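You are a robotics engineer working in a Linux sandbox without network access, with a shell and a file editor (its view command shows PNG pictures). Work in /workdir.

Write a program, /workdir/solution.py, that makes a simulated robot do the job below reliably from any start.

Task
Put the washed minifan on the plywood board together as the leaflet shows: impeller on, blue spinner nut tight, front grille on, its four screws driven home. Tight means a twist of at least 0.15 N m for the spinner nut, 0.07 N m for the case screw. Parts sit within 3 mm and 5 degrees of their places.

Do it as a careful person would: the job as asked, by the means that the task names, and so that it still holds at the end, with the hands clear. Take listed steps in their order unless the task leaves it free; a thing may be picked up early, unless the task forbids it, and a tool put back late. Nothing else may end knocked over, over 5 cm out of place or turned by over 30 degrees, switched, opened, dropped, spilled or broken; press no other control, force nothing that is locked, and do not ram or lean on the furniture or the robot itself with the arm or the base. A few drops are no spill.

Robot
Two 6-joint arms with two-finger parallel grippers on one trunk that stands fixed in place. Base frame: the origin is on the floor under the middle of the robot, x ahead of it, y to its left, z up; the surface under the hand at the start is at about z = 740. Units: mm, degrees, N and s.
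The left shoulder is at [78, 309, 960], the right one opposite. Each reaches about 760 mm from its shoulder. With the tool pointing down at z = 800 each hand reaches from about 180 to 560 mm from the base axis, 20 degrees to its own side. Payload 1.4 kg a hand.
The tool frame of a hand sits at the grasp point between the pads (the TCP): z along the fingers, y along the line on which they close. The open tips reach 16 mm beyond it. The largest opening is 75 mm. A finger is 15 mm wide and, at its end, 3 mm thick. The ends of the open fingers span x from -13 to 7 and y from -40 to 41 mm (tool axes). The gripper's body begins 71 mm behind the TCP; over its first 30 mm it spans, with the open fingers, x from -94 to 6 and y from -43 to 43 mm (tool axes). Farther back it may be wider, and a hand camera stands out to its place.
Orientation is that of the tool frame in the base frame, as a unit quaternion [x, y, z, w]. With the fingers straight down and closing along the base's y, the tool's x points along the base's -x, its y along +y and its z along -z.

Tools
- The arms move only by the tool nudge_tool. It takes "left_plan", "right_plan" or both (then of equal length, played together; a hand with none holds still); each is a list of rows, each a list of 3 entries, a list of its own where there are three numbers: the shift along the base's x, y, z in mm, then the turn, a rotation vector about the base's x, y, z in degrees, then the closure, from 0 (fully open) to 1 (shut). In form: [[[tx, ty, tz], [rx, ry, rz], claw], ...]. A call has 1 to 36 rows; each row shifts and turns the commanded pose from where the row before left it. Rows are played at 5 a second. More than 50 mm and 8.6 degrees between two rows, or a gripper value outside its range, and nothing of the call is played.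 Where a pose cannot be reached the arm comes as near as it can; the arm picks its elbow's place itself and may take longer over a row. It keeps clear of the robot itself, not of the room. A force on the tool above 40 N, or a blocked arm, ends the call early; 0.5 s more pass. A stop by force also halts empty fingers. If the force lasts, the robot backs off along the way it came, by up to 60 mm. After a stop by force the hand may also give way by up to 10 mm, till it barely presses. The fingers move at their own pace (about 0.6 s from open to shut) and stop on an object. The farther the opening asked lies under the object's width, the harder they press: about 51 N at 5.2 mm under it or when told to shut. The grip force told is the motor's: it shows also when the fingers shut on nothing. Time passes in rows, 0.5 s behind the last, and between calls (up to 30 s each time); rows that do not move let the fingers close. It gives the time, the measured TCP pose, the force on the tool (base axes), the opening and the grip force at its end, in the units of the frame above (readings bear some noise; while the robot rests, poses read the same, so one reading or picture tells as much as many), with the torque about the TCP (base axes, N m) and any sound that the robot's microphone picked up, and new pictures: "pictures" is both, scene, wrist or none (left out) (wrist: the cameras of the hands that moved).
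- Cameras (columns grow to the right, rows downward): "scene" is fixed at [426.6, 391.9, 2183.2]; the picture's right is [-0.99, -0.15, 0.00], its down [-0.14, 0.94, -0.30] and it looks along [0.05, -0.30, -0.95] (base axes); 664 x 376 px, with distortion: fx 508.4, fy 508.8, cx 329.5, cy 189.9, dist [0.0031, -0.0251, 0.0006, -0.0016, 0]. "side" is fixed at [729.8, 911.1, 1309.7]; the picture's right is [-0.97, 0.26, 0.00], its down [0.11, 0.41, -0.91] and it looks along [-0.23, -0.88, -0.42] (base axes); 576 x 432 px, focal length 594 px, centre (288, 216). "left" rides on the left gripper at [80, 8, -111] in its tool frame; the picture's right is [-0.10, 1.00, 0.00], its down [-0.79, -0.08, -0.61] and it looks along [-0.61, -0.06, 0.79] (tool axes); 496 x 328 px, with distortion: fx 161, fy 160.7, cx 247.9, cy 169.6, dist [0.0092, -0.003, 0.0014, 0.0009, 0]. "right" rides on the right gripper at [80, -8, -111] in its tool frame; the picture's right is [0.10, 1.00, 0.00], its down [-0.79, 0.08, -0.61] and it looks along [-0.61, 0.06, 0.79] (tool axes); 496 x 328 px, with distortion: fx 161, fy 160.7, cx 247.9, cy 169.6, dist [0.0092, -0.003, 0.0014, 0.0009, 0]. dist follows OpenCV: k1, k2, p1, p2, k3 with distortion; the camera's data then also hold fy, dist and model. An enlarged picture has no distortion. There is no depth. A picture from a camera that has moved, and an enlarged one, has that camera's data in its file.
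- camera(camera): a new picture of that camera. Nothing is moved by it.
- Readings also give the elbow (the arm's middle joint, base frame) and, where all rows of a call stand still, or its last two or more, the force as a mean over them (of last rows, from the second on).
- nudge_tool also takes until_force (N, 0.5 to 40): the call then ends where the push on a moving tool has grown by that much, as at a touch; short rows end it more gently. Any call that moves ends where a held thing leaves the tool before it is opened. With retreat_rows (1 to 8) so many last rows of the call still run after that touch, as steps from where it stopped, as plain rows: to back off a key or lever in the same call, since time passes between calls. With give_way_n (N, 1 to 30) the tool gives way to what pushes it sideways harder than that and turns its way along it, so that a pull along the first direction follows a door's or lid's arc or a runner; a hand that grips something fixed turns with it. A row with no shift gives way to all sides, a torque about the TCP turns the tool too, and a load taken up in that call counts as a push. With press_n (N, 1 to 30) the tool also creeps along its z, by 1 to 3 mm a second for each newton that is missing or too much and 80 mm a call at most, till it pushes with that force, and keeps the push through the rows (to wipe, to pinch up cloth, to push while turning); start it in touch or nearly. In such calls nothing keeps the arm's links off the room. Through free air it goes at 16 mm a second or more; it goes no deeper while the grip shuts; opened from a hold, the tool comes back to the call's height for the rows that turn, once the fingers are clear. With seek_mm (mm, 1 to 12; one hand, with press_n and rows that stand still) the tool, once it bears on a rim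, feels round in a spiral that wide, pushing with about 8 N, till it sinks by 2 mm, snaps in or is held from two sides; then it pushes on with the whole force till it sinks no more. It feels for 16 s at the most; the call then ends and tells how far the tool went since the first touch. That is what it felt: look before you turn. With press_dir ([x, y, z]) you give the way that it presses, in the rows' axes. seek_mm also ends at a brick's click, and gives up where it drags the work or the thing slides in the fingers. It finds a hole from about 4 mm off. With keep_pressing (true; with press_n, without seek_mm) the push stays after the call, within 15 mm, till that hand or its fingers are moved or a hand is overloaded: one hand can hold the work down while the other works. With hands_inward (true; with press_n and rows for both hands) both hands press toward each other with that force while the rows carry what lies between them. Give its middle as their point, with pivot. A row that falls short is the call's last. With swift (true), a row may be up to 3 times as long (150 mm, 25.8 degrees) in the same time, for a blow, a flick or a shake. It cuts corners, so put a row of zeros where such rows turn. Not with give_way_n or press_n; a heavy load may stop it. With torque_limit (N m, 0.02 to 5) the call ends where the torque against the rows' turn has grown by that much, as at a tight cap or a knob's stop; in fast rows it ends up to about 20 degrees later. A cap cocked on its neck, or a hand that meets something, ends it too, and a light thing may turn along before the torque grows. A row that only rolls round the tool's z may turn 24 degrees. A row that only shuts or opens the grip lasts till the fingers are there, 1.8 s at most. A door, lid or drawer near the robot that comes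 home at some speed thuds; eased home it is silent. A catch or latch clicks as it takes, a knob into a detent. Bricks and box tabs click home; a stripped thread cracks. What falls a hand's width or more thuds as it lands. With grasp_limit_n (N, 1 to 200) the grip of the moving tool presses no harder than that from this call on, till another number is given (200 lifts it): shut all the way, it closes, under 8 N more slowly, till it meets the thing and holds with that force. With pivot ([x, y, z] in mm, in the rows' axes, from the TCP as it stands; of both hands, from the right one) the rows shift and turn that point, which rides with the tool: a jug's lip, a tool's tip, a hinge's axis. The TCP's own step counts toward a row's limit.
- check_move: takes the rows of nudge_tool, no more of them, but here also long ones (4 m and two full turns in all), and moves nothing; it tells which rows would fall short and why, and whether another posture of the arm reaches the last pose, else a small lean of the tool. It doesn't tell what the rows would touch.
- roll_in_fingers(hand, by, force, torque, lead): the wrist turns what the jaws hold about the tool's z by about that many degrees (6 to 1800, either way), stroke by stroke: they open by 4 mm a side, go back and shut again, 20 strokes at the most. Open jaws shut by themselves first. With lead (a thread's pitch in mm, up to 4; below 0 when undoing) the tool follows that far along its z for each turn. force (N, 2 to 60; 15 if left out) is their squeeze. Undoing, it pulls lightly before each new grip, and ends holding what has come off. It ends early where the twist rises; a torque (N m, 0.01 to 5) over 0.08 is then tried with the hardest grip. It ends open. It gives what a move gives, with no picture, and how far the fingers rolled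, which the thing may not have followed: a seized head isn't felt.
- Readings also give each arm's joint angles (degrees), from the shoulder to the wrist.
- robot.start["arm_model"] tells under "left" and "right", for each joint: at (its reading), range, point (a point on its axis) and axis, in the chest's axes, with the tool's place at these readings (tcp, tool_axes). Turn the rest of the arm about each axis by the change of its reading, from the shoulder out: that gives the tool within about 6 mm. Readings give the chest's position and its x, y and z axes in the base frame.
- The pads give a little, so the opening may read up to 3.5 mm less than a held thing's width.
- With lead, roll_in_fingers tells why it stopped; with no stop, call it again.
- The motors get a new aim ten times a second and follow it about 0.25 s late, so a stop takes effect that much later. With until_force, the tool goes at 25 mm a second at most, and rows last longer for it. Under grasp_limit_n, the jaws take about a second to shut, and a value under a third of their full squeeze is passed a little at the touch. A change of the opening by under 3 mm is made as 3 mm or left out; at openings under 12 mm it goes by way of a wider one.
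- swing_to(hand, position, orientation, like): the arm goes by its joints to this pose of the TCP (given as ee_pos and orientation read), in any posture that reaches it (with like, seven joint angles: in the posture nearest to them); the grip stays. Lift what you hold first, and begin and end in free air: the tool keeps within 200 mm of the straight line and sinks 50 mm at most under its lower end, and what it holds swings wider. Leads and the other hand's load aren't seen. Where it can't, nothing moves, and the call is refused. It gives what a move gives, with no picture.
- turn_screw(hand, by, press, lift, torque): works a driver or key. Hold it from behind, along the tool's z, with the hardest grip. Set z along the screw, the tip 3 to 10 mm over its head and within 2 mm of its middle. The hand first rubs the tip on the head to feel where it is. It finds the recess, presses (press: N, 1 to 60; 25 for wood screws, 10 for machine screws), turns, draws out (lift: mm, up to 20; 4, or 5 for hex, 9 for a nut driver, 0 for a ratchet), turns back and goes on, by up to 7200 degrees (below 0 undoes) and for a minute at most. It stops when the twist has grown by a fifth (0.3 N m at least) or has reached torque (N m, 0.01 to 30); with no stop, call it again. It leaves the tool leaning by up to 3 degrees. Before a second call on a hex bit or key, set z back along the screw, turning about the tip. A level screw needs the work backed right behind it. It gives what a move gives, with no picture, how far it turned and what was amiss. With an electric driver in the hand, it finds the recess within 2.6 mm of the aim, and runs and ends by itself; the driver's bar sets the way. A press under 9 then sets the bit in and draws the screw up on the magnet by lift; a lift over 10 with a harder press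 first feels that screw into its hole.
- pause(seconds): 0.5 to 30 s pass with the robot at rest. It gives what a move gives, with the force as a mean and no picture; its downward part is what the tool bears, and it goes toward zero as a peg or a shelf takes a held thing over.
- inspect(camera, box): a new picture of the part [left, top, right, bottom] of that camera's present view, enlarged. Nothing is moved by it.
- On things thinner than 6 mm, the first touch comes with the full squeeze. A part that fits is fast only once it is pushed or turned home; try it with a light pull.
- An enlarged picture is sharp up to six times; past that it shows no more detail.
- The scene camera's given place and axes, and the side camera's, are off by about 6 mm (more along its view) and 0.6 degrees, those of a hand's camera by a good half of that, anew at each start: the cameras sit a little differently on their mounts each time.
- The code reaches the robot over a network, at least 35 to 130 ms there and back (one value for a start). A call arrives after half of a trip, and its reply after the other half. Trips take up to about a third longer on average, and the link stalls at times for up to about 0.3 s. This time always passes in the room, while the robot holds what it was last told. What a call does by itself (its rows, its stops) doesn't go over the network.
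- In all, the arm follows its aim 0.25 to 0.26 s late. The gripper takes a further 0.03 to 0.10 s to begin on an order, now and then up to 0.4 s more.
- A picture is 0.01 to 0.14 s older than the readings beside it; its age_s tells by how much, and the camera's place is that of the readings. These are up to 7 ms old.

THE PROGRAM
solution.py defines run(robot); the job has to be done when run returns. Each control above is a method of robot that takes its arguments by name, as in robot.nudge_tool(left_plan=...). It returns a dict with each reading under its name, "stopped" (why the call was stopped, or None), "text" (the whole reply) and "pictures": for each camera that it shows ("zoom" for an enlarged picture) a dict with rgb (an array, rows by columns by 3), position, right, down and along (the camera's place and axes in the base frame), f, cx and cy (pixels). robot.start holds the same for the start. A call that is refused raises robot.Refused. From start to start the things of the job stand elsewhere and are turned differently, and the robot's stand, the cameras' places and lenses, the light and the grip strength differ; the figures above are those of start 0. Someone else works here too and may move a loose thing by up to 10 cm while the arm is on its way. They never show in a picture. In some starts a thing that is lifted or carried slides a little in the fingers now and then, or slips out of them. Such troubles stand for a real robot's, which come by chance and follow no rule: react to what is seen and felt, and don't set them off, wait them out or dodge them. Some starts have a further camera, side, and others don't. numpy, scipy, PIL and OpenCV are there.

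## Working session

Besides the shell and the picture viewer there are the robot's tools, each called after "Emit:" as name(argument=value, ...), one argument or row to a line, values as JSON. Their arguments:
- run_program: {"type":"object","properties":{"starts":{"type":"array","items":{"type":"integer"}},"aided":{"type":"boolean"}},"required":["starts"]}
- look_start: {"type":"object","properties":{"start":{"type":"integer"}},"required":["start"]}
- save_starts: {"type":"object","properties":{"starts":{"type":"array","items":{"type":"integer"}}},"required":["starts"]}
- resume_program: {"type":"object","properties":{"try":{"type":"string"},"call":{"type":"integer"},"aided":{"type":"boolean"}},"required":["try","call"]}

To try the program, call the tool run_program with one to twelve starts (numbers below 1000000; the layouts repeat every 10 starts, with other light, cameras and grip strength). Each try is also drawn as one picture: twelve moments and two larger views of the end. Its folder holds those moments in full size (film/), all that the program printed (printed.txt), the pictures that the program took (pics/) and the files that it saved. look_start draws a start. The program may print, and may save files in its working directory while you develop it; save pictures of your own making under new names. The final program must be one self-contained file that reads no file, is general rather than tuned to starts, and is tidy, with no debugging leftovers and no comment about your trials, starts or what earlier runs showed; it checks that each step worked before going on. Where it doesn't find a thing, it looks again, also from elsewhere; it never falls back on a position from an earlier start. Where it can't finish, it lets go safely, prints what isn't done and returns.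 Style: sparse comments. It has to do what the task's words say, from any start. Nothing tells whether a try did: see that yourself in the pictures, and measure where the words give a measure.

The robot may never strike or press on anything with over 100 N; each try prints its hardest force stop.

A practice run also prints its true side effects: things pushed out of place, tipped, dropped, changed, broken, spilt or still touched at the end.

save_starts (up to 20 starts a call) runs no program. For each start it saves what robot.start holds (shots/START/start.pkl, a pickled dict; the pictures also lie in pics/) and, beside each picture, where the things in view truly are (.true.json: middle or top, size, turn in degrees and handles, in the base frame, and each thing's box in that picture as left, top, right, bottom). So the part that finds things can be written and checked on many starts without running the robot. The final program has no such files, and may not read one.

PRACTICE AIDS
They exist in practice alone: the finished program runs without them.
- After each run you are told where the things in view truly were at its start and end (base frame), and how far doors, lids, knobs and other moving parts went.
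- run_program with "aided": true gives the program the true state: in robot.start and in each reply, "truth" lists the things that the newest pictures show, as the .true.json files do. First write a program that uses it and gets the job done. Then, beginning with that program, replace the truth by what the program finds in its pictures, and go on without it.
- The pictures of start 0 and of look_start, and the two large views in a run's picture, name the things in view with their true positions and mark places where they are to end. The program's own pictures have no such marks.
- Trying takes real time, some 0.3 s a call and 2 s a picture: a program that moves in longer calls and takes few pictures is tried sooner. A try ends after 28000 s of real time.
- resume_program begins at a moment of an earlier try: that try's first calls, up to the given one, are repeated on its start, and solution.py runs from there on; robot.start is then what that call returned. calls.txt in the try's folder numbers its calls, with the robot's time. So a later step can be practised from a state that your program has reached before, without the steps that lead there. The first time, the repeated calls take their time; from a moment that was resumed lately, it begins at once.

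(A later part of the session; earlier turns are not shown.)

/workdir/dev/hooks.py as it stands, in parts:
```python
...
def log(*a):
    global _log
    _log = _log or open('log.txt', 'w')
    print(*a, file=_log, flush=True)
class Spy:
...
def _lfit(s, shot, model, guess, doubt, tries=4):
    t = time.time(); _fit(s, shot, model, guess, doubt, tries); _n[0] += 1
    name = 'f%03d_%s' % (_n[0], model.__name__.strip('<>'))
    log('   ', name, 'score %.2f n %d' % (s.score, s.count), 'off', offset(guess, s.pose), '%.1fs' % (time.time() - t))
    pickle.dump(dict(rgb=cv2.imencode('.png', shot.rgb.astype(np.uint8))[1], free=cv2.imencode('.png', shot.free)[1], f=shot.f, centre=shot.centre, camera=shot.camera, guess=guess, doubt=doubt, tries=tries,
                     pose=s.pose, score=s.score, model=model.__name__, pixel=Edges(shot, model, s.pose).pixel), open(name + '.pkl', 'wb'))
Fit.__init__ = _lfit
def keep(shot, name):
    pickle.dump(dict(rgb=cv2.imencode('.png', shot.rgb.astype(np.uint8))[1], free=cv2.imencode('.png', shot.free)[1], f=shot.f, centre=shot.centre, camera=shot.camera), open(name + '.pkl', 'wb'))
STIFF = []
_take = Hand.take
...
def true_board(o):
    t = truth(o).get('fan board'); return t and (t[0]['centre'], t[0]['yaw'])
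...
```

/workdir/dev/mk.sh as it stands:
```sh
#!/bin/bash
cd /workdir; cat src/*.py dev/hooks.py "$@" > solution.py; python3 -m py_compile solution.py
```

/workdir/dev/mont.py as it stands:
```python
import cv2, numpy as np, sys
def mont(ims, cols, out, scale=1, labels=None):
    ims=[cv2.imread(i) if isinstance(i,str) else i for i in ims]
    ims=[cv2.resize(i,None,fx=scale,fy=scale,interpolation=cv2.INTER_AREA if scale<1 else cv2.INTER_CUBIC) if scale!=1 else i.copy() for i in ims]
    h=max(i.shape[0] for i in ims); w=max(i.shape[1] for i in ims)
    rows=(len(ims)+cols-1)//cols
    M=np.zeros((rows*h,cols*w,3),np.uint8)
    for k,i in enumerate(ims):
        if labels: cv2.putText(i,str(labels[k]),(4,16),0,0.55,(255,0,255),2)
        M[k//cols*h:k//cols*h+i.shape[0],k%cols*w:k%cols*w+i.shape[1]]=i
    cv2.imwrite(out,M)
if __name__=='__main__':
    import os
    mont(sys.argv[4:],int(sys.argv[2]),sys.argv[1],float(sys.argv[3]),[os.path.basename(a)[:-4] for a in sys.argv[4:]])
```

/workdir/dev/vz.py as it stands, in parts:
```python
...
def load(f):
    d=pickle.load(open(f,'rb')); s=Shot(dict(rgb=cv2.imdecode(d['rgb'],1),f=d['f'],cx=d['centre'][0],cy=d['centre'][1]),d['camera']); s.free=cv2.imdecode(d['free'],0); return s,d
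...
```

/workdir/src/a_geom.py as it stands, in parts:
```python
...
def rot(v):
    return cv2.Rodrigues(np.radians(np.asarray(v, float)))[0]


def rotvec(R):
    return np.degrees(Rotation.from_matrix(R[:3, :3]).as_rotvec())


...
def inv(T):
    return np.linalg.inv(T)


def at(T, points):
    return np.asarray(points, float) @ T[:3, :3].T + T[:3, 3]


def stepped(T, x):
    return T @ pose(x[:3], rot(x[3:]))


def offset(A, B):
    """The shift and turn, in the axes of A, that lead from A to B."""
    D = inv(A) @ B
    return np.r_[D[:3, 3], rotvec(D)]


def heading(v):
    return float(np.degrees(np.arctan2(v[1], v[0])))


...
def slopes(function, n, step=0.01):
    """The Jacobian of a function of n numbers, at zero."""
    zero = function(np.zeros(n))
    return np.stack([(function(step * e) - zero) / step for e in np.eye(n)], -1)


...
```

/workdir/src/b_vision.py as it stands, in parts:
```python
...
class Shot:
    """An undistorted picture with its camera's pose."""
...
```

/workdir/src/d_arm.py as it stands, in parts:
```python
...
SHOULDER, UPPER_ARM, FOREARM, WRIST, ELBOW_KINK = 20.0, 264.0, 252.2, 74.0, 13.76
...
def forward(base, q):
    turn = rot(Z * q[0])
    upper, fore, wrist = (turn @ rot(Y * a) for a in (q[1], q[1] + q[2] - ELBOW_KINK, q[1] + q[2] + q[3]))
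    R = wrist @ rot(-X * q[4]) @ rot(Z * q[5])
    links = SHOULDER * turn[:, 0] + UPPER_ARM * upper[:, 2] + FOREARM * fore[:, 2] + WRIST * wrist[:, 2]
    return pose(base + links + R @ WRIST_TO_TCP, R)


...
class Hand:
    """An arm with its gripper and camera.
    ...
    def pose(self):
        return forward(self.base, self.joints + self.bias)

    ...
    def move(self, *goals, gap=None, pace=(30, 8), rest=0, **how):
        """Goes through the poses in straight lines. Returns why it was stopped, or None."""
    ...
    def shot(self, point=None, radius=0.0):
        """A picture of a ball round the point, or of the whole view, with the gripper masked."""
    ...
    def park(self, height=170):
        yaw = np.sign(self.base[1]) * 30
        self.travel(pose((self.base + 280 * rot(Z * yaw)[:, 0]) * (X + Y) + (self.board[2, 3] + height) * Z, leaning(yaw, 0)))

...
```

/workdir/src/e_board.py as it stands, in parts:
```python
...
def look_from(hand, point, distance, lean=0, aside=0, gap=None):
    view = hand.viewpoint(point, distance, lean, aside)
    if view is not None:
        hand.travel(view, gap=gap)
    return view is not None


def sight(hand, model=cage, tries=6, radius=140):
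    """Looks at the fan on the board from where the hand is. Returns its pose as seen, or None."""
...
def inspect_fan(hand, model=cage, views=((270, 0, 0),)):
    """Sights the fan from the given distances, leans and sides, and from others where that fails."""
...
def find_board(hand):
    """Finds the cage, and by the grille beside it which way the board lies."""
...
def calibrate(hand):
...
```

```bash
cd /workdir && cat > dev/lg.py <<'E'
import sys,re
f=sys.argv[1]; f=f if f.endswith('.txt') else f'/workdir/runs/{f}/log.txt'
a=int(sys.argv[2]) if len(sys.argv)>2 else 0; b=int(sys.argv[3]) if len(sys.argv)>3 else 10**9
skip=sys.argv[4].split(',') if len(sys.argv)>4 else []
n=a if a==0 else -1
for l in open(f):
    m=re.match(r'#(\d+) (\S+)',l)
    if m: n=int(m[1])
    if a<=n<=b and not (m and (m[2] in skip or '#' in skip) and 'stopped' not in l and 'reach' not in l and 'sound' not in l):
        l=re.sub(r'\[ +','[',re.sub(r' +',' ',l.rstrip())); l=re.sub(r'(\d\.\d)\d+',r'\1',l) if m else l
        print(l[:260])
E
python3 dev/lg.py 014_start4 0 99 travel; python3 dev/lg.py 014_start2 16 199 travel
```

```text
#2 settle t3.1 l at [302.6 439.4 169.6] err [0.3 -0.4 -0.4 ] [-0.3 -0.3 0.2] F [-1.3 -1. -0.5] M [-0.0, -0.0, 0.0] gap 75.1 0.0
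#3 settle t3.9 l at [303.4 439.9 170.5] err [1.1 0.1 0.5 ] [0.1 -0.1 0.0] F [-3.3 -2. -2. ] M [-0.0, -0.0, 0.0] gap 75.1 0.1
 f001_cage score 0.42 n 387 off [2.08 -72.17 -74.61 1.25 6.87 -11.56] 1.2s
 f002_cage score 0.33 n 384 off [55.39 -11.61 14.1 -6.26 -4.49 0.27] 0.8s
 f003_cage score 0.82 n 377 off [-92.79 -2.11 -37.24 1.08 6.02 -12.94] 1.2s
#7 settle t11.4 r at [225.4 -155.8 118.9] err [-0.2 -0.5 -0.9] [-0.0 0.1 0.1] F [-0.2 0.2 0.1] M [-0.0, 0.0, 0.0] gap 75.1 0.0
 f004_open_fingers score 0.88 n 108 off [0.96 1.08 -4.18 -0.03 -0.09 -0.04] 0.1s
 f005_cage score 0.81 n 368 off [-0.2 4.58 4.75 0.01 -0.84 -0.31] 0.7s
#14 settle t19.4 r at [92.4 15.5 116.4] err [0.5 0.0 -1.4] [-0.1 -0.1 0.2] F [-1.1 -0.8 0. ] M [-0.0, 0.0, -0.0] gap 75.1 0.0
 f006_cage score 0.83 n 358 off [9.02 -12.08 5.3 0.48 0.62 0.58] 0.6s
 f007_cage score 0.86 n 377 off [-2.75 7.3 -3.03 -0.12 -0.39 -0.18] 0.6s
board [669.53 -6.88 810.09] -138.46408298722878 [-3.5 1.85 3.92 -11.9 -0.08 2.58] ([620.0, 22.0, 780.0], -135.0)
way [150. -70. 0.]
 f008_holders score 0.68 n 113 off [5.56 -1.58 -2.85 0.1 -0.27 0.03] 0.2s
#24 slide_board t30.1 r at [179.1 -128. -67.9] err [0.8 1.7 0.0] [-0.0 0.3 -0.2] F [0.3 -0.1 0. ] M [-0.0, -0.0, -0.0] gap 38.0 0.1
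#25 slide_board t31.6 r at [171.4 -126.1 -67.7] err [0. 0. 0.] [-0. 0. 0.] F [0.1 0.1 0.3] M [0.0, -0.0, -0.0] gap 0.0 40.9 stopped in row 1 (right hand): the held thing left the tool; the commanded pose is now the measured one stopped in row 1 (right hand): t
#26 relax t32.3 r at [171.4 -126.1 -67.7] err [-0. -0. 0.] [-0. 0. 0.] F [-0.1 0.4 -0.3] M [0.0, 0.0, -0.0] gap 0.0 41.5
#27 slide_board t33.7 r at [172.2 -125.4 -67.5] err [-0.1 -1. 0.2] [0.0 0.1 -0.0] F [-0.8 -0.7 0.4] M [-0.0, -0.0, 0.0] gap 38.0 0.0
#28 slide_board t35.2 r at [173.8 -125.3 -19.0] err [-1.2 -1.1 -1.3] [-0.2 0.2 -0.0] F [0.7 0.3 -1.1] M [0.0, -0.0, -0.0] gap 38.0 0.0
 f009_cage score 0.85 n 350 off [6.85 -7.02 5.5 0.25 0.49 0.14] 0.7s
again [140. -70. 0.] ([619.0, 21.0, 780.0], -135.0)
 f010_open_fingers score 0.95 n 107 off [-0.06 -0.41 -4.12 -0. -0.08 -0.11] 0.1s
#37 settle t51.9 l at [-5.9 -102.6 110.4 ] err [-0.3 -0.6 -0.6] [0.0 -0. -0.2] F [-6. 0.9 -1.3] M [0.0, -0.0, 0.0] gap 75.1 0.0
 f011_cage score 0.45 n 345 off [28.66 -36.55 7.18 -0.06 1.13 7.34] 2.1s
 f012_cage score 0.40 n 337 off [16.56 -29.44 -2.25 -0.66 -0.87 5.71] 2.3s
#44 settle t63.2 l at [81.3 -181.5 164.4 ] err [-0.1 0.1 0. ] [0.1 -0. -0.0] F [0.8 -0.9 -0.5] M [0.0, 0.0, 0.0] gap 75.1 0.0
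 f013_cage score 0.40 n 364 off [24.27 -29.19 6.25 0.54 0.54 -1.23] 3.0s
#48 settle t69.4 l at [80.2 -64.4 110.5 ] err [-0.0 0.5 -0.5] [0.2 0.3 -0.1] F [-3.4 3. -1.2] M [-0.0, 0.0, -0.0] gap 75.1 0.0
 f014_cage score 0.40 n 337 off [18.4 -30.27 -1.23 -1.28 -1.21 5.18] 2.4s
#52 settle t75.4 l at [2.1 -102.6 112.4 ] err [0.4 -0.1 1.3] [0.1 -0.4 0.0] F [-3.9 0.7 -0.1] M [-0.0, -0.0, 0.0] gap 75.1 0.1
 f015_cage score 0.46 n 342 off [26.81 -35.73 8.41 -0.81 0.36 5.48] 2.1s
#56 settle t80.3 l at [51.1 -106.0 136.3 ] err [-0.0 0.2 -0.1 ] [-0.1 0.0 0.1] F [-2.9 1.8 -1.3] M [0.0, -0.0, -0.0] gap 75.1 0.1
 f016_cage score 0.42 n 342 off [22.57 -34.17 5.4 -0.78 -0.87 3.66] 2.6s
 f011_holders score 0.75 n 112 off [1.34 -1.1 -2.39 -0. 0.07 0.2 ] 0.2s
#21 settle t31.7 r at [175.9 -127.8 -28.5] err [0.0 -0.3 -0.4] [0.1 -0.1 0.2] F [-0.2 0.6 0.1] M [0.0, 0.0, 0.0] gap 38.1 0.1
#22 slide_board t33.7 r at [176.7 -128.2 -68.7] err [-0.2 -1.0 -0.7] [0.1 0. -0.2] F [-1.7 -0.6 1.2] M [0.0, -0.0, 0.0] gap 38.1 0.1
#23 slide_board t35.3 r at [176.3 -128.0 -68.7] err [-0.1 -0.6 -0.7] [0.1 -0.1 -0.2] F [0.2 0.7 2. ] M [-0.1, 0.0, 0.0] gap 17.7 58.9
#24 slide_board t40.3 r at [240.0 -204.1 -67.7] err [21.7 12.0 0.7] [3.0 -4.9 0.7] F [5.4 8.5 -2.4] M [-0.7, -0.2, 0.0] gap 17.7 59.4
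#25 slide_board t42.6 r at [246.8 -223.6 -67.5] err [26.1 12.7 1.9] [3.0 -6.0 0.8] F [7.3 8.2 -0.4] M [-0.4, -0.1, 0.0] gap 17.7 58.9
#26 relax t43.4 r at [246.1 -220.9 -67.5] err [2.5 1.3 -0.1] [0.6 -0.8 0.1 ] F [-2.1 2.3 6.2] M [-0.3, -0.2, 0.0] gap 17.7 58.6
#27 slide_board t44.8 r at [247.3 -221.5 -67.9 ] err [2.2 0. -0.4] [0.5 -0.6 -0.1] F [0.2 -0.5 2. ] M [-0.0, -0.0, 0.0] gap 37.6 0.0
#28 slide_board t46.4 r at [249.6 -223.4 -19.7] err [-1.1 -2.8 -1.8] [-0.2 -0.0 -0.1] F [-0.1 -0.2 -1.6] M [-0.0, -0.0, -0.0] gap 37.6 0.0
 f012_cage score 0.92 n 339 off [-3.79 -0.89 0.18 0.1 -0.11 1.65] 1.1s
again [0. -10. 0.] ([476.0, -14.0, 780.0], -79.0)
 f013_open_fingers score 0.95 n 111 off [1.06 3.92 -0.56 -0.24 -0.1 0.04] 0.1s
 f014_cage score 0.90 n 357 off [2.11 -3.74 -4.6 -0.53 0.14 0.12] 2.1s
#40 settle t71.1 l at [-16.0 -68.9 129.4] err [-0.0 -0.0 -0.7] [-0.0 -0.4 0.1] F [1.4 -0.9 0.8] M [0.0, -0.0, -0.0] gap 75.0 0.0
 f015_cage score 0.91 n 351 off [-1.8 0.17 0.08 -0.42 0.63 0.08] 0.7s
#44 settle t75.7 l at [-143.7 -137.8 160.8] err [-0.7 0.3 -0.0] [-0.0 0.1 0.2] F [0.5 -1. 0.1] M [0.0, 0.0, 0.0] gap 75.0 0.1
 f016_cage score 0.90 n 380 off [0.35 0.94 -0.06 -0.09 0.07 0.15] 0.7s
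board [480.61 -16.63 837.49] -79.32475648639337 [-0.34 0.05 0.08 -1. 0.52 -0.94]
#47 settle t81.4 l at [-482.0 -90.8 171.0] err [0.0 0.1 0.5 ] [0.0 -0. -0.0] F [-1.4 -0.3 -0.2] M [-0.0, 0.0, 0.0] gap 75.0 0.0
CHECKPOINT ready 47
 f017_impeller score 0.95 n 80 off [-16.53 16.39 0.52 -0.12 -0.11 0. ] 0.1s
 f018_impeller score 0.89 n 80 off [-1.96 -0.36 0.36 0.14 -0.08 0. ] 0.1s
#60 pick t96.4 r at [207.7 71.7 -52.0] err [0.5 0.4 -0.5] [0.1 -0.3 -0.0] F [-1.7 -0.3 0.8] M [0.0, 0.0, 0.0] gap 55.6 0.1
#61 settle t97.2 r at [207.6 70.9 -52.2] err [-0.2 0.3 -0.7] [0.1 0.2 -0.1] F [-3.8 -0.7 1.3] M [0.0, -0.0, 0.0] gap 55.6 0.1
#62 settle t98.0 r at [207.7 70.2 -53.3] err [-0.9 0.1 -1.8] [-0.2 0.2 0.2] F [4.3 1. 0.4] M [-0.0, 0.0, -0.0] gap 55.6 0.1
#63 settle t98.9 r at [208.4 70.6 -51.6] err [-0.3 -0.4 -0.1] [0.0 0.0 0.0] F [2.1 0.7 -0.2] M [-0.0, -0.0, -0.0] gap 55.6 0.0
#64 pick t101.5 r at [208.6 71.7 -50.4] err [0.7 -0.4 1.0] [0.0 -0.3 0.0] F [-3. 0. 0.] M [-0.0, 0.0, -0.0] gap 30.9 34.5
#65 pick t103.3 r at [208.5 71.1 -26.6] err [0.1 -0.5 -0.1] [0.0 -0.0 0.0] F [-3.2 -0.6 -1.1] M [0.0, -0.0, 0.0] gap 30.9 34.9
held [9.23 0. 34.45]
 TRUE fan impeller [591.0, -204.0, 793.0] -78.0 0 [778.0, 809.0]
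 f019_impeller score 0.84 n 49 off [-0.06 0.2 0.79 0.09 0.1 0. ] 0.0s
held [8.81 0.06 33.75] [117.9 -119.05 -16.84]
 f020_impeller score 0.85 n 49 off [0.1 -0.09 0.1 0.04 -0.2 0. ] 0.1s
held [8.87 -0.04 33.63] [117.98 -119.19 -17.02]
 f021_cage score 0.61 n 253 off [-0.34 -1.15 0.08 -0.05 0.01 0.02] 0.3s
seen True
#70 settle t109.2 r at [-0.0 -1.3 38.2] err [-0.3 0.1 0.4] [-0.1 -0.1 0.0] F [-3.8 -2.7 -1.2] M [0.0, -0.0, -0.0] gap 30.9 34.5
#71 settle t110.0 r at [-0.4 -0.1 38.5] err [0.7 0.7 0.7] [0.0 -0.2 0.1] F [-2.8 -1.4 -0.9] M [-0.0, -0.0, -0.0] gap 30.9 34.4
#72 settle t110.8 r at [-0.2 -1.3 36.8] err [-0.3 0.3 -0.9] [-0.1 0.0 0.1] F [-2.1 -2.1 -0.9] M [0.0, -0.0, 0.0] gap 30.9 34.7
#73 settle t111.7 r at [0.7 -0.9 37.3] err [0.1 -0.5 -0.4] [0.1 0.2 -0.1] F [0.5 -0.1 0.1] M [-0.0, -0.0, 0.0] gap 30.9 35.2
#74 settle t112.6 r at [-0.3 -1.7 36.4] err [-0.7 0.3 -1.3] [0.2 -0.0 -0.0] F [-2.8 -2.2 -1.1] M [0.0, 0.0, 0.0] gap 30.9 34.8
#75 settle t113.4 r at [-0.3 -0.3 39.2] err [0.5 0.6 1.4] [-0.0 -0.2 -0.0] F [-3.7 -2.1 -0.5] M [0.0, -0.0, 0.0] gap 30.9 34.5
#76 settle t114.2 r at [0.6 -0.6 38.3] err [0.4 -0.4 0.5] [-0.2 0.0 -0.1] F [2.6 1.7 0.5] M [-0.0, -0.0, 0.0] gap 30.9 34.8
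CHECKPOINT imp_over 77
#78 run t115.5 r at [0.7 -1.7 33.5] err [-0.5 -0.6 -0.2] [-0.3 0.3 -0.1] F [2.7 1.6 0.5] M [0.0, 0.0, 0.0] gap 30.9 35.0
 z 0 [0.69 -0.92 -0.23]
#79 run t116.7 r at [0.8 -2.1 30.0] err [-0.8 -0.9 0.2] [-0.3 0.3 -0.1] F [0.1 0.6 0.4] M [-0.0, 0.0, -0.0] gap 30.9 34.6
 z -4 [0.86 -1.3 -3.72]
#80 run t117.9 r at [1.1 -2.0 26.6] err [-0.8 -1.1 0.8] [-0.3 0.3 -0.1] F [-2.8 -1.8 -0.8] M [0.0, 0.0, -0.0] gap 30.9 35.0
 z -8 [1.1 -1.28 -7.12]
#81 run t119.2 r at [0.8 -2.1 23.2] err [-0.9 -0.9 1.5 ] [-0.2 0.4 -0.1] F [0.6 1.5 0.7] M [0.0, 0.0, -0.0] gap 30.9 35.1
 z -12 [0.75 -1.37 -10.51]
#82 run t120.4 r at [0.0 -2.4 19.2] err [-1.4 -0.1 1.5 ] [-0.0 0.4 -0.0] F [0.9 0. 0.6] M [0.0, 0.0, -0.0] gap 30.9 34.7
 z -16 [-0.21 -1.67 -14.49]
#83 run t121.7 r at [0.2 -2.5 14.4] err [-1.4 -0.3 0.7 ] [-0.0 0.4 -0.0] F [-4.6 -3.5 0.2] M [0.0, -0.0, 0.0] gap 30.9 34.9
 z -20 [0.03 -1.76 -19.28]
#84 run t122.9 r at [0.4 -2.7 9.9] err [-1.5 -0.6 0.2] [-0.1 0.4 -0.0] F [2.8 2.2 -0.6] M [-0.0, 0.0, -0.0] gap 30.9 34.8
 z -24 [0.31 -1.94 -23.79]
#85 run t124.1 r at [0.3 -2.4 8.0] err [-1.3 -0.4 2.3] [-0.0 0.4 -0.0] F [-0.9 -0.7 0.3] M [0.0, 0.0, 0.0] gap 30.9 34.7
 z -28 [0.13 -1.63 -25.67]
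#86 run t125.3 r at [0.5 -2.3 4.1 ] err [-1.1 -0.6 2.3] [-0.0 0.4 -0.0] F [0. 0.5 -1. ] M [0.0, 0.0, -0.0] gap 30.9 34.7
 z -32 [0.3 -1.49 -29.67]
#87 run t126.5 r at [0.5 -2.9 -1.1 ] err [-1.7 -0.7 1.1] [-0.0 0.4 -0.0] F [0.9 1. 0.5] M [-0.0, 0.0, 0.0] gap 30.9 34.4
 z -36 [0.32 -2.17 -34.86]
#88 run t127.8 r at [0.3 -3.1 -4.2 ] err [-2.0 -0.5 2.0] [-0.1 0.4 -0.0] F [-1.2 -0.9 -0.4] M [0.0, -0.0, 0.0] gap 30.9 35.0
 z -40 [0.18 -2.36 -37.97]
#89 run t129.0 r at [0.6 -3.1 -4.9 ] err [-1.9 -0.9 5.3] [-0.1 0.4 -0.1] F [1.3 1.5 8.9] M [0.0, 0.0, 0.0] gap 30.9 34.8
 z -44 [0.49 -2.33 -38.67]
#91 relax t129.9 r at [1.0 -3.0 -3.0] err [0.2 -0.4 1.8] [0.3 -0.2 0.0] F [5.7 4.1 0. ] M [-0.0, 0.0, -0.0] gap 30.9 34.4
#92 run t131.7 r at [0.2 -3.2 -3.5] err [-0.2 0.4 1.3] [0.3 -0.2 0.0] F [0.4 0.1 0. ] M [-0.0, -0.0, 0.0] gap 55.9 0.1
#93 run t133.5 r at [0.9 -3.1 47.6] err [0.3 -0.8 1.2] [-0.0 0.2 0.0] F [-1.6 -1.3 -0.3] M [0.0, 0.0, -0.0] gap 55.9 0.1
 TRUE fan impeller [476.0, -14.0, 815.0] -54.0 0 [800.0, 830.0]
CHECKPOINT imp 95
```

```bash
cd /workdir && python3 - <<'E'
p='dev/hooks.py'; s=open(p).read()
s=s.replace("pose=s.pose, score=s.score,","pose=s.pose, score=s.score, information=s.information, meta=getattr(shot, 'meta', None),")
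s+='''_shot = Hand.shot
def _lshot(s, *a, **k):
    r = _shot(s, *a, **k); o = s.robot.last; z = o['pictures']['zoom']
    r.meta = dict(side=s.side, base=s.base, joints=s.joints, bias=s.bias, mount=s.mount, board=s.board, gap=s.gap, aim=s.aim, q7=o[s.side + '_joint angles'], nominal=Shot(z).camera, hand=s.pose)
    return r
Hand.shot = _lshot
'''
s=s.replace("camera=shot.camera), open(name + '.pkl', 'wb'))\nSTIFF","camera=shot.camera, meta=getattr(shot, 'meta', None)), open(name + '.pkl', 'wb'))\nSTIFF")
open(p,'w').write(s)
E
cat > dev/e11.py <<'E'
def run(robot):
    robot=Spy(robot); R,L=Hand(robot,'right'),Hand(robot,'left')
    L.park(); find_board(R); calibrate(R); log('board',R.board[:3,3],heading(R.board[:3,0]),R.bias,true_board(robot.last))
    for v in [(270,0,0),(270,45,-50),(270,45,50),(350,30,0),(450,50,0),(450,50,-40),(450,50,40),(220,30,0),(270,30,-30),(270,30,30)]:
        inspect_fan(R,views=(v,)); log('board',R.board[:3,3],heading(R.board[:3,0]),R.bias)
    R.learn=lambda *a:None
    look_from(R,R.board[:3,3],230,30); T=R.pose; rng=np.random.default_rng(0)
    for k in range(24):
        R.move(pose(rng.normal(0,.7,3))@T); sight(R,radius=115)
E
dev/mk.sh dev/e11.py
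```

```text
(no output)
```

Emit:
run_program(
  starts=[4,2],
  aided=true,
)

```text
start 4: the program crashed; ended at 6 s after 4 calls; force stops 0; side effects: none; picture: runs/015_start4/film.png
truly, at the start (base frame, mm): fan impeller middle [525.0, -180.0, 769.0], turned -135.0 degrees; front grille middle [796.0, 199.0, 773.0], turned -135.0 degrees; spinner nut middle [618.0, 223.0, 763.0], turned -77.0 degrees; case screw middle [443.0, -50.0, 773.0], turned -135.0 degrees; case screw middle [407.0, -14.0, 773.0], turned -135.0 degrees; case screw middle [411.0, -82.0, 773.0], turned -135.0 degrees; case screw middle [376.0, -46.0, 773.0], turned -135.0 degrees; cross screwdriver middle [390.0, -209.0, 769.0], turned -45.0 degrees; perfume box middle [195.0, -441.0, 758.0], turned -138.0 degrees; motor cage middle [626.0, 16.0, 797.0], turned -135.0 degrees; hair oil box middle [255.0, -501.0, 757.0], turned -133.0 degrees
truly, at the end (base frame, mm): fan impeller middle [525.0, -180.0, 769.0], turned -135.0 degrees; front grille middle [796.0, 199.0, 773.0], turned -135.0 degrees; spinner nut middle [618.0, 223.0, 763.0], turned -77.0 degrees; case screw middle [443.0, -50.0, 773.0], turned -135.0 degrees; case screw middle [407.0, -14.0, 773.0], turned -135.0 degrees; case screw middle [411.0, -82.0, 773.0], turned -135.0 degrees; case screw middle [376.0, -46.0, 773.0], turned -135.0 degrees; cross screwdriver middle [390.0, -209.0, 769.0], turned -45.0 degrees; motor cage middle [626.0, 16.0, 797.0], turned -135.0 degrees; fan board middle [620.0, 22.0, 780.0], turned -135.0 degrees
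Traceback (most recent call last):
  File "solution.py", line 974, in run
    L.park(); find_board(R); calibrate(R); log('board',R.board[:3,3],heading(R.board[:3,0]),R.bias,true_board(robot.last))
              ~~~~~~~~~~^^^
  File "solution.py", line 718, in find_board
    shot = hand.shot()
  File "solution.py", line 969, in _lshot
    r.meta = dict(side=s.side, base=s.base, joints=s.joints, bias=s.bias, mount=s.mount, board=s.board, gap=s.gap, aim=s.aim, q7=o[s.side + '_joint angles'], nominal=Shot(z).camera, hand=s.pose)
                                                                                                                                 ~^^^^^^^^^^^^^^^^^^^^^^^^^^
KeyError: 'right_joint angles'

start 2: the program crashed; ended at 5 s after 3 calls; force stops 0; side effects: none; picture: runs/015_start2/film.png
truly, at the start (base frame, mm): fan impeller middle [661.0, -109.0, 769.0], turned -76.0 degrees; front grille middle [480.0, 321.0, 773.0], turned -76.0 degrees; spinner nut middle [377.0, 149.0, 763.0], turned -9.0 degrees; case screw middle [458.0, -122.0, 773.0], turned -76.0 degrees; case screw middle [517.0, -154.0, 773.0], turned -76.0 degrees; case screw middle [469.0, -166.0, 773.0], turned -76.0 degrees; cross screwdriver middle [615.0, -238.0, 769.0], turned 14.0 degrees; motor cage middle [547.0, 80.0, 797.0], turned -76.0 degrees; fan board middle [539.0, 78.0, 780.0], turned -76.0 degrees
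truly, at the end (base frame, mm): fan impeller middle [661.0, -109.0, 769.0], turned -76.0 degrees; front grille middle [480.0, 321.0, 773.0], turned -76.0 degrees; spinner nut middle [377.0, 149.0, 763.0], turned -9.0 degrees; case screw middle [507.0, -110.0, 773.0], turned -76.0 degrees; case screw middle [458.0, -122.0, 773.0], turned -76.0 degrees; case screw middle [517.0, -154.0, 773.0], turned -76.0 degrees; case screw middle [469.0, -166.0, 773.0], turned -76.0 degrees; motor cage middle [547.0, 80.0, 797.0], turned -76.0 degrees; fan board middle [539.0, 78.0, 780.0], turned -76.0 degrees; cross screwdriver middle [615.0, -238.0, 769.0], turned 14.0 degrees
Traceback (most recent call last):
  File "solution.py", line 974, in run
    L.park(); find_board(R); calibrate(R); log('board',R.board[:3,3],heading(R.board[:3,0]),R.bias,true_board(robot.last))
              ~~~~~~~~~~^^^
  File "solution.py", line 718, in find_board
    shot = hand.shot()
  File "solution.py", line 969, in _lshot
    r.meta = dict(side=s.side, base=s.base, joints=s.joints, bias=s.bias, mount=s.mount, board=s.board, gap=s.gap, aim=s.aim, q7=o[s.side + '_joint angles'], nominal=Shot(z).camera, hand=s.pose)
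                                                                                                                                 ~^^^^^^^^^^^^^^^^^^^^^^^^^^
KeyError: 'right_joint angles'
```

```bash
cd /workdir && sed -i "s/q7=o\[s.side + '_joint angles'\]/q7=s.reply[s.side + '_joint angles']/" dev/hooks.py && dev/mk.sh dev/e11.py
```

```text
(no output)
```

Emit:
run_program(
  starts=[4,2],
  aided=true,
)

```text
start 4: the program ran to its end; ended at 98 s after 109 calls; force stops 0; side effects: none; picture: runs/016_start4/film.png
truly, at the start (base frame, mm): fan impeller middle [525.0, -180.0, 769.0], turned -135.0 degrees; front grille middle [796.0, 199.0, 773.0], turned -135.0 degrees; spinner nut middle [618.0, 223.0, 763.0], turned -77.0 degrees; case screw middle [443.0, -50.0, 773.0], turned -135.0 degrees; case screw middle [407.0, -14.0, 773.0], turned -135.0 degrees; case screw middle [411.0, -82.0, 773.0], turned -135.0 degrees; case screw middle [376.0, -46.0, 773.0], turned -135.0 degrees; cross screwdriver middle [390.0, -209.0, 769.0], turned -45.0 degrees; perfume box middle [195.0, -441.0, 758.0], turned -138.0 degrees; motor cage middle [626.0, 16.0, 797.0], turned -135.0 degrees; hair oil box middle [255.0, -501.0, 757.0], turned -133.0 degrees
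truly, at the end (base frame, mm): fan impeller middle [525.0, -180.0, 769.0], turned -135.0 degrees; front grille middle [796.0, 199.0, 773.0], turned -135.0 degrees; spinner nut middle [618.0, 223.0, 763.0], turned -77.0 degrees; case screw middle [443.0, -50.0, 773.0], turned -135.0 degrees; case screw middle [407.0, -14.0, 773.0], turned -135.0 degrees; case screw middle [411.0, -82.0, 773.0], turned -135.0 degrees; case screw middle [376.0, -46.0, 773.0], turned -135.0 degrees; motor cage middle [626.0, 16.0, 797.0], turned -135.0 degrees; fan board middle [620.0, 22.0, 780.0], turned -135.0 degrees; cross screwdriver middle [390.0, -209.0, 769.0], turned -45.0 degrees; fan leaflet middle [812.0, -194.0, 873.0], turned -139.0 degrees

start 2: the program ran to its end; ended at 103 s after 103 calls; force stops 0; side effects: none; picture: runs/016_start2/film.png
truly, at the start (base frame, mm): fan impeller middle [661.0, -109.0, 769.0], turned -76.0 degrees; front grille middle [480.0, 321.0, 773.0], turned -76.0 degrees; spinner nut middle [377.0, 149.0, 763.0], turned -9.0 degrees; case screw middle [458.0, -122.0, 773.0], turned -76.0 degrees; case screw middle [517.0, -154.0, 773.0], turned -76.0 degrees; case screw middle [469.0, -166.0, 773.0], turned -76.0 degrees; cross screwdriver middle [615.0, -238.0, 769.0], turned 14.0 degrees; motor cage middle [547.0, 80.0, 797.0], turned -76.0 degrees; fan board middle [539.0, 78.0, 780.0], turned -76.0 degrees
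truly, at the end (base frame, mm): fan impeller middle [661.0, -109.0, 769.0], turned -76.0 degrees; front grille middle [480.0, 321.0, 773.0], turned -76.0 degrees; spinner nut middle [377.0, 149.0, 763.0], turned -9.0 degrees; case screw middle [458.0, -122.0, 773.0], turned -76.0 degrees; case screw middle [517.0, -154.0, 773.0], turned -76.0 degrees; case screw middle [469.0, -166.0, 773.0], turned -76.0 degrees; motor cage middle [547.0, 80.0, 797.0], turned -76.0 degrees; fan board middle [539.0, 78.0, 780.0], turned -76.0 degrees; fan leaflet middle [824.0, 102.0, 873.0], turned -80.0 degrees; cross screwdriver middle [615.0, -238.0, 769.0], turned 14.0 degrees
```

```bash
cd /workdir && python3 dev/lg.py 016_start4 0 60 '#' | head -34; cat > dev/t10.py <<'E'
exec(open('/workdir/dev/vz.py').read())
for st in (4,2):
    D=[pickle.load(open(f,'rb')) for f in sorted(glob.glob(f'/workdir/runs/016_start{st}/f*_cage.pkl'))][-24:]
    V=[];A=[];Q=[];C=[];N=[]
    for d in D:
        m=d['meta']; H=inv(d['pose'])@m['hand']   # hand in cage frame, by vision
        V.append((D[0]['pose']@H)); A.append(m['hand']); C.append(m['aim'])
        q=m['q7']; Q.append(forward(m['base'],np.array([q[0],q[1],q[3],q[4],q[5]-90,q[6]])+m['bias'])); N.append(m['nominal']@inv(m['mount']))
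    print(st,D[0]['meta']['q7'],D[0]['meta']['joints'])
    def f(T): x=np.array([np.r_[t[:3,3],rotvec(t@inv(T[0]))] for t in T]); return x-x.mean(0)
    V,A,C,Q,N=map(f,(V,A,C,Q,N))
    for n,x in (('vision',V),('read',A),('cmd',C),('vis-read',V-A),('vis-cmd',V-C),('read-cmd',A-C),('vis-joints',V-Q),('vis-nominal',V-N),('read-nominal',A-N)): print('%14s'%n,x.std(0))
E
python3 dev/t10.py
```

```text
 f001_cage score 0.41 n 386 off [-12.01 -67.14 -56.65 -5.48 8.63 -21.61] 0.6s
 f002_cage score 0.38 n 374 off [-103.95 -55.96 -15.87 2.86 6.97 -15.03] 0.6s
 f003_cage score 0.81 n 377 off [-90.16 -2.69 -37.59 0.95 6.1 -12.86] 0.6s
 f004_open_fingers score 0.89 n 108 off [0.97 1.08 -4.22 0. -0.06 -0.03] 0.2s
 f005_cage score 0.81 n 367 off [-0.45 5.47 4.93 -0.01 -0.73 -0.31] 0.7s
 f006_cage score 0.45 n 361 off [2.8 -11.69 2.73 -0.79 -0.45 0.33] 0.6s
 f007_cage score 0.85 n 377 off [-4.9 0.75 -2.87 0.07 -0.19 0.08] 0.6s
 f008_cage score 0.80 n 356 off [7.71 -7.34 5.66 0.24 0.69 0.32] 0.6s
board [644.48 32.13 814.17] -134.33898460381903 [0.37 0.86 4.57 -11.56 0.06 2.4 ] ([620.0, 22.0, 780.0], -135.0)
 f009_cage score 0.85 n 353 off [5.94 -5.05 4.04 0.19 0.35 -0.06] 0.5s
board [650.7 21.22 803.09] -135.4040244034893 [-0.85 1.01 7.22 -14.36 0.16 2.3 ]
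 f010_cage score 0.78 n 355 off [8.3 -6.71 1.73 -0.12 0.27 0.18] 0.5s
board [636.38 34.31 815.41] -133.67830753888524 [0.41 -0.06 6.19 -12.19 0.66 2.2 ]
 f011_cage score 0.79 n 365 off [6.14 -4.34 4.28 0.4 0.72 0.11] 0.6s
board [615.33 68.65 816.04] -130.45384111238673 [3.94 0.06 6.14 -12.26 0.24 2.43]
 f012_cage score 0.83 n 376 off [-5.1 8.66 -3.47 -0.21 -0.15 -0.48] 0.6s
board [613.78 70.6 823.48] -130.15554529163913 [4.28 -0.42 5.19 -10.92 0.45 2.36]
 f013_cage score 0.86 n 380 off [-0.28 4.54 -8.04 -0.07 -0.48 -0.21] 0.5s
board [610.8 80.31 815.4 ] -129.291824750015 [5.16 0.2 5.68 -12.23 0.62 2.36]
 f014_cage score 0.84 n 387 off [-6.65 2.79 -6.94 -0.71 -0.36 -0.41] 0.5s
board [619.62 67.3 812.3 ] -130.7556098122519 [4.02 0.46 5.44 -11.89 0.28 2.43]
 f015_cage score 0.85 n 386 off [-2.89 4.24 -1.66 0.01 0.06 0.05] 0.6s
board [618.81 67.94 812.78] -130.6297258226678 [4.18 0.35 5.39 -11.59 0.33 2.43]
 f016_cage score 0.85 n 336 off [6.33 -6.16 3.25 0.21 0.12 0.19] 0.6s
board [624.59 56.99 812.36] -131.68364065035885 [2.98 0.36 5.61 -11.8 0.34 2.4 ]
 f017_cage score 0.84 n 359 off [3.79 -7.17 5.61 0.07 0.39 0.11] 0.6s
board [628.06 50.46 808.19] -132.3503354843983 [2.14 0.53 6.54 -12.71 0.41 2.39]
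 f018_cage score 0.83 n 354 off [3.4 -3.82 1.55 0.07 0.19 0.3 ] 0.6s
board [628.19 49.99 806.77] -132.37966061601026 [2.04 0.61 6.79 -13.08 0.34 2.39]
4 [30.3, 53.7, 0.0, 42.2, 49.4, 90.6, -1.9] [30.27 53.96 41.8  49.59 -0.62 -1.9 ]
        vision [1.06 0.73 1.55 0.12 0.19 0.07]
          read [0.99 0.63 1.37 0.11 0.16 0.04]
           cmd [0.71 0.49 0.52 0.   0.   0.  ]
      vis-read [0.4  0.56 0.32 0.04 0.07 0.07]
       vis-cmd [0.67 0.79 1.44 0.12 0.19 0.07]
      read-cmd [0.52 0.44 1.22 0.11 0.16 0.04]
    vis-joints [0.5  0.66 0.49 0.04 0.06 0.06]
   vis-nominal [0.46 0.56 0.31 0.03 0.03 0.06]
  read-nominal [0.17 0.2  0.17 0.04 0.06 0.04]
2 [40.7, 57.2, 0.0, 29.7, 62.4, 93.3, 2.0] [40.75 57.12 30.   62.16 -3.4   2.04]
        vision [0.82 0.75 1.62 0.14 0.17 0.03]
          read [0.94 0.76 1.19 0.11 0.14 0.06]
           cmd [0.8  0.54 0.52 0.   0.   0.  ]
      vis-read [0.38 0.46 0.49 0.05 0.06 0.07]
       vis-cmd [0.48 0.65 1.47 0.14 0.17 0.03]
      read-cmd [0.41 0.45 1.03 0.11 0.14 0.06]
    vis-joints [0.43 0.54 0.53 0.07 0.06 0.07]
   vis-nominal [0.37 0.48 0.39 0.03 0.04 0.05]
  read-nominal [0.19 0.13 0.21 0.04 0.06 0.05]
```

```bash
cd /workdir && cat > dev/t11.py <<'E'
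exec(open('/workdir/dev/vz.py').read())
from scipy.optimize import least_squares
def grav(base,q):
    # potential-energy slope for crude masses
    def U(x):
        p=q+x; T=forward(base,p); up=UPPER_ARM*np.cos(np.radians(p[1])); fo=up+FOREARM*np.cos(np.radians(p[1]+p[2]-ELBOW_KINK))
        return np.array([1.0*up/2+1.0*(up+fo)/2+0.4*fo+0.9*(at(T,(-44,0,-100))[2]-base[2])])*9.81e-3*57.3
    return -slopes(U,6)[0]
def fit(D,use,show=False):
    base=D[0]['meta']['base']; B0=D[-1]['pose']; mount=D[-1]['meta']['mount']
    rel=[inv(d['camera'])@d['pose'] for d in D]; G=[grav(base,d['meta']['joints']) for d in D]
    sig=np.r_[[2,2,2,4,3,4],[200,200,10,.1,.1,90],np.array([3,3,3,.5,.5,.5])*use.get('mount',1e-4),np.ones(6)*use.get('grav',1e-5),use.get('scale',1e-6),np.ones(6)*use.get('gain',1e-6)]
    B0=pose(B0[:3,3]*(X+Y)+841*Z,rot(Z*heading(B0[:3,0])))
    def raw(z):
        x=z*sig; out=[]
        for d,r,g in zip(D,rel,G):
            q=d['meta']['joints']; r=r.copy(); r[:3,3]*=1+x[24]
            out.append(offset(stepped(B0,x[6:12]),forward(base,q+x[:6]+x[18:24]*g+x[25:31]*(q-[30,40,70,30,0,0]))@stepped(mount,x[12:18])@r))
        return np.array(out)
    r=least_squares(lambda z:np.r_[(raw(z)/[.7,.7,.7,.15,.15,.15]).ravel(),z],np.zeros(31)); x=r.x*sig
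    print(use,'rms',raw(r.x).std(0),'cost %.0f'%r.cost); print('   bias',x[:6],'board',stepped(B0,x[6:12])[:3,3],'mount',x[12:18],'grav',x[18:24],'scale %.3f'%x[24],x[25:]*100)
    if show: print(np.c_[raw(r.x),[d['meta']['joints'] for d in D]])
for st in (4,2):
    D=[pickle.load(open(f,'rb')) for f in sorted(glob.glob(f'/workdir/runs/016_start{st}/f*_cage.pkl'))][:-22]; D=[d for d in D if d['score']>.7]
    print('start',st,len(D),D[0]['meta']['mount'][:3,3],D[-1]['meta']['mount'][:3,3])
    fit(D,{},st==4); fit(D,{'mount':1}); fit(D,{'mount':4}); fit(D,{'grav':.5}); fit(D,{'gain':.03}); fit(D,{'scale':.02}); fit(D,{'grav':.5,'mount':1})
E
python3 dev/t11.py
```

```text
start 4 16 [  79.45   -6.23 -112.97] [  78.36   -7.27 -108.83]
{} rms [ 3.59  7.35  4.71  0.51  1.08 43.51] cost 675138
   bias [ -0.     0.93   4.99 -11.42  -1.2    5.14] board [643.57  20.57 810.37] mount [-0. -0. -0. -0.  0.  0.] grav [ 0.  0. -0. -0.  0.  0.] scale -0.000 [ 0.  0. -0.  0. -0.  0.]
[[ -9.08  11.19  -5.95  -0.45   0.62 168.51  28.97  15.19  70.48  59.57   0.04   0.36]
 [ -0.21   2.31   0.68   0.34   0.95 -11.42  41.26  47.61  53.47  47.55 -28.88  30.54]
 [ -0.21   6.82  -4.29  -0.53  -0.31 -11.54  30.33  12.08  95.3   33.43  -1.24  -1.01]
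 [  1.32  -4.69   0.08  -0.18  -0.81 -11.22  22.25  52.63  39.62  58.66  19.49 -27.65]
 [  1.81  -5.44   3.45   0.19   0.04 -11.57  30.11  57.13  26.95  66.94  -0.69  -1.59]
 [  2.5   -7.99   8.03   1.01   2.18 -10.25  50.16  67.24  26.76  63.09 -55.13  53.22]
 [  5.24  -9.75  -1.12  -0.33  -1.73 -10.39  10.89  63.03  28.66  66.59  49.15 -57.58]
 [ -3.43   8.33  -1.28  -0.12  -0.2  -11.75  30.46  34.32  54.96  61.9   -0.5   -1.56]
 [  1.64  10.21  -3.98  -0.78  -0.27 -11.53  30.76  -7.72 115.19  28.46  -1.35  -1.57]
 [ -7.31   9.35   4.84   0.51   1.54 -11.03  62.22  38.14  52.35  76.22 -47.54  61.64]
 [ -0.7    7.39 -11.39  -1.04  -2.01 -10.81  -2.95  33.64  60.48  72.07  47.01 -66.01]
 [  2.42  -6.57   1.58  -0.01   0.01 -11.5   29.93  58.15  35.92  51.75  -0.89  -1.9 ]
 [  0.4   -6.94   6.87   0.64   1.15 -11.3   38.95  60.09  24.74  68.54 -24.59  30.15]
 [  1.68  -6.24   0.04  -0.22  -0.93 -11.02  21.    53.97  35.14  62.99  23.38 -33.41]
 [  1.87  -4.22   0.81  -0.12   0.01 -11.55  30.27  53.96  41.8   49.59  -0.62  -1.9 ]
 [  2.05  -3.76   1.48  -0.03   0.11 -11.61  30.26  53.65  42.73  49.25  -0.67  -1.89]]
{'mount': 1} rms [ 4.82  5.46  5.3   0.99  1.03 43.49] cost 674700
   bias [ -0.02   0.12   4.44 -10.01  -1.53   2.88] board [640.16  14.61 822.05] mount [-10.38  -3.5   -6.06  -1.22   1.25   1.82] grav [ 0.  0. -0. -0.  0. -0.] scale -0.000 [ 0.  0. -0. -0. -0.  0.]
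{'mount': 4} rms [ 4.91  5.37  5.34  1.01  1.03 43.49] cost 674679
   bias [-0.06  0.1   4.45 -9.99 -1.55  2.29] board [640.37  13.79 821.73] mount [-9.97 -4.24 -6.26 -1.26  1.03  2.29] grav [-0.  0. -0. -0.  0.  0.] scale -0.000 [ 0.  0. -0.  0. -0.  0.]
{'grav': 0.5} rms [ 2.49  7.03  4.75  0.26  1.06 43.51] cost 674835
   bias [-0.03 -5.22  5.71 -9.59 -1.51  4.49] board [633.44  11.92 823.7 ] mount [-0.  0. -0. -0.  0.  0.] grav [-0.    0.31  0.19  0.28  2.07  0.  ] scale -0.000 [ 0.  0.  0. -0. -0.  0.]
{'gain': 0.03} rms [ 4.37  5.89  4.32  0.33  1.39 43.47] cost 673674
   bias [ 0.02 -4.47  8.64 -9.54 -1.46  4.66] board [622.95   7.15 831.69] mount [-0.  0.  0. -0. -0.  0.] grav [ 0. -0. -0. -0.  0.  0.] scale 0.000 [7.41 9.06 5.07 6.88 1.45 5.81]
{'scale': 0.02} rms [ 3.07  6.55  4.6   0.59  1.07 43.51] cost 674839
   bias [-0.    0.44  1.6  -7.16 -1.28  5.14] board [632.2   14.08 832.64] mount [-0.  0.  0. -0.  0.  0.] grav [-0.  0. -0. -0. -0. -0.] scale -0.032 [-0.  0. -0.  0.  0.  0.]
{'grav': 0.5, 'mount': 1} rms [ 3.97  5.41  5.05  0.88  1.03 43.47] cost 673944
   bias [-0.01 -6.39  6.23 -6.16 -1.75  2.2 ] board [629.84   7.   854.57] mount [-11.35   5.88   0.16  -3.79   1.02   1.67] grav [ 0.    0.33 -0.43  3.75  8.15 -0.  ] scale -0.000 [ 0. -0.  0.  0. -0.  0.]
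start 2 17 [  79.55   -6.63 -112.77] [  78.43  -12.34 -108.06]
{} rms [ 2.42  2.44  3.79  1.06  0.56 28.97] cost 318175
   bias [-0.06  0.64 -1.23  0.96  1.32  1.66] board [539.08  82.17 840.34] mount [-0.  0. -0. -0.  0.  0.] grav [-0. -0. -0. -0.  0.  0.] scale -0.000 [ 0.  0.  0. -0. -0. -0.]
{'mount': 1} rms [ 1.74  2.06  4.25  1.31  0.34 28.96] cost 317948
   bias [-0.12  0.35 -1.19  1.34  1.11  0.25] board [538.38  77.55 849.96] mount [-7.    2.42 -5.42 -0.94  0.71  1.08] grav [-0.  0. -0. -0.  0.  0.] scale -0.000 [ 0.  0. -0. -0. -0. -0.]
{'mount': 4} rms [ 1.75  2.07  4.27  1.32  0.34 28.95] cost 317938
   bias [-0.15  0.34 -1.41  1.58  1.1   0.17] board [538.34  77.02 852.4 ] mount [-7.28  3.69 -5.93 -0.97  0.73  1.14] grav [ 0. -0.  0. -0.  0. -0.] scale -0.000 [ 0.  0. -0. -0. -0.  0.]
{'grav': 0.5} rms [ 2.78  1.88  3.94  0.95  0.77 28.97] cost 318073
   bias [-0.1  -1.   -0.62  1.36  1.2   1.63] board [534.82  77.57 841.73] mount [-0.  0.  0. -0. -0.  0.] grav [ 0.    0.11 -0.08  1.04  1.66 -0.  ] scale -0.000 [ 0.  0.  0. -0. -0. -0.]
{'gain': 0.03} rms [13.56 20.93 10.56  1.64  1.92 27.69] cost 305628
   bias [ -0.51  -6.26 -38.12  45.04   1.56   3.51] board [ 410.65   17.42 1017.68] mount [ 0.  0.  0. -0. -0. -0.] grav [-0.  0.  0.  0.  0.  0.] scale 0.000 [41.12 21.24 18.97 13.45  4.07 12.21]
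{'scale': 0.02} rms [ 2.78  1.85  3.74  1.09  0.56 28.97] cost 318147
   bias [-0.06  0.47 -2.36  2.35  1.31  1.74] board [535.46  79.2  848.01] mount [-0.  0.  0. -0. -0.  0.] grav [-0.  0. -0. -0.  0.  0.] scale -0.010 [ 0.  0. -0. -0. -0. -0.]
{'grav': 0.5, 'mount': 1} rms [ 2.41  1.62  4.02  1.32  0.46 28.9 ] cost 317081
   bias [-0.11 -0.88  2.57  3.07  0.98  0.4 ] board [534.69  74.93 852.17] mount [-6.29 -1.54  6.96 -4.64  0.36  0.75] grav [-0.    0.11 -1.13  6.15 11.09  0.  ] scale -0.000 [ 0.  0. -0. -0. -0.  0.]
```

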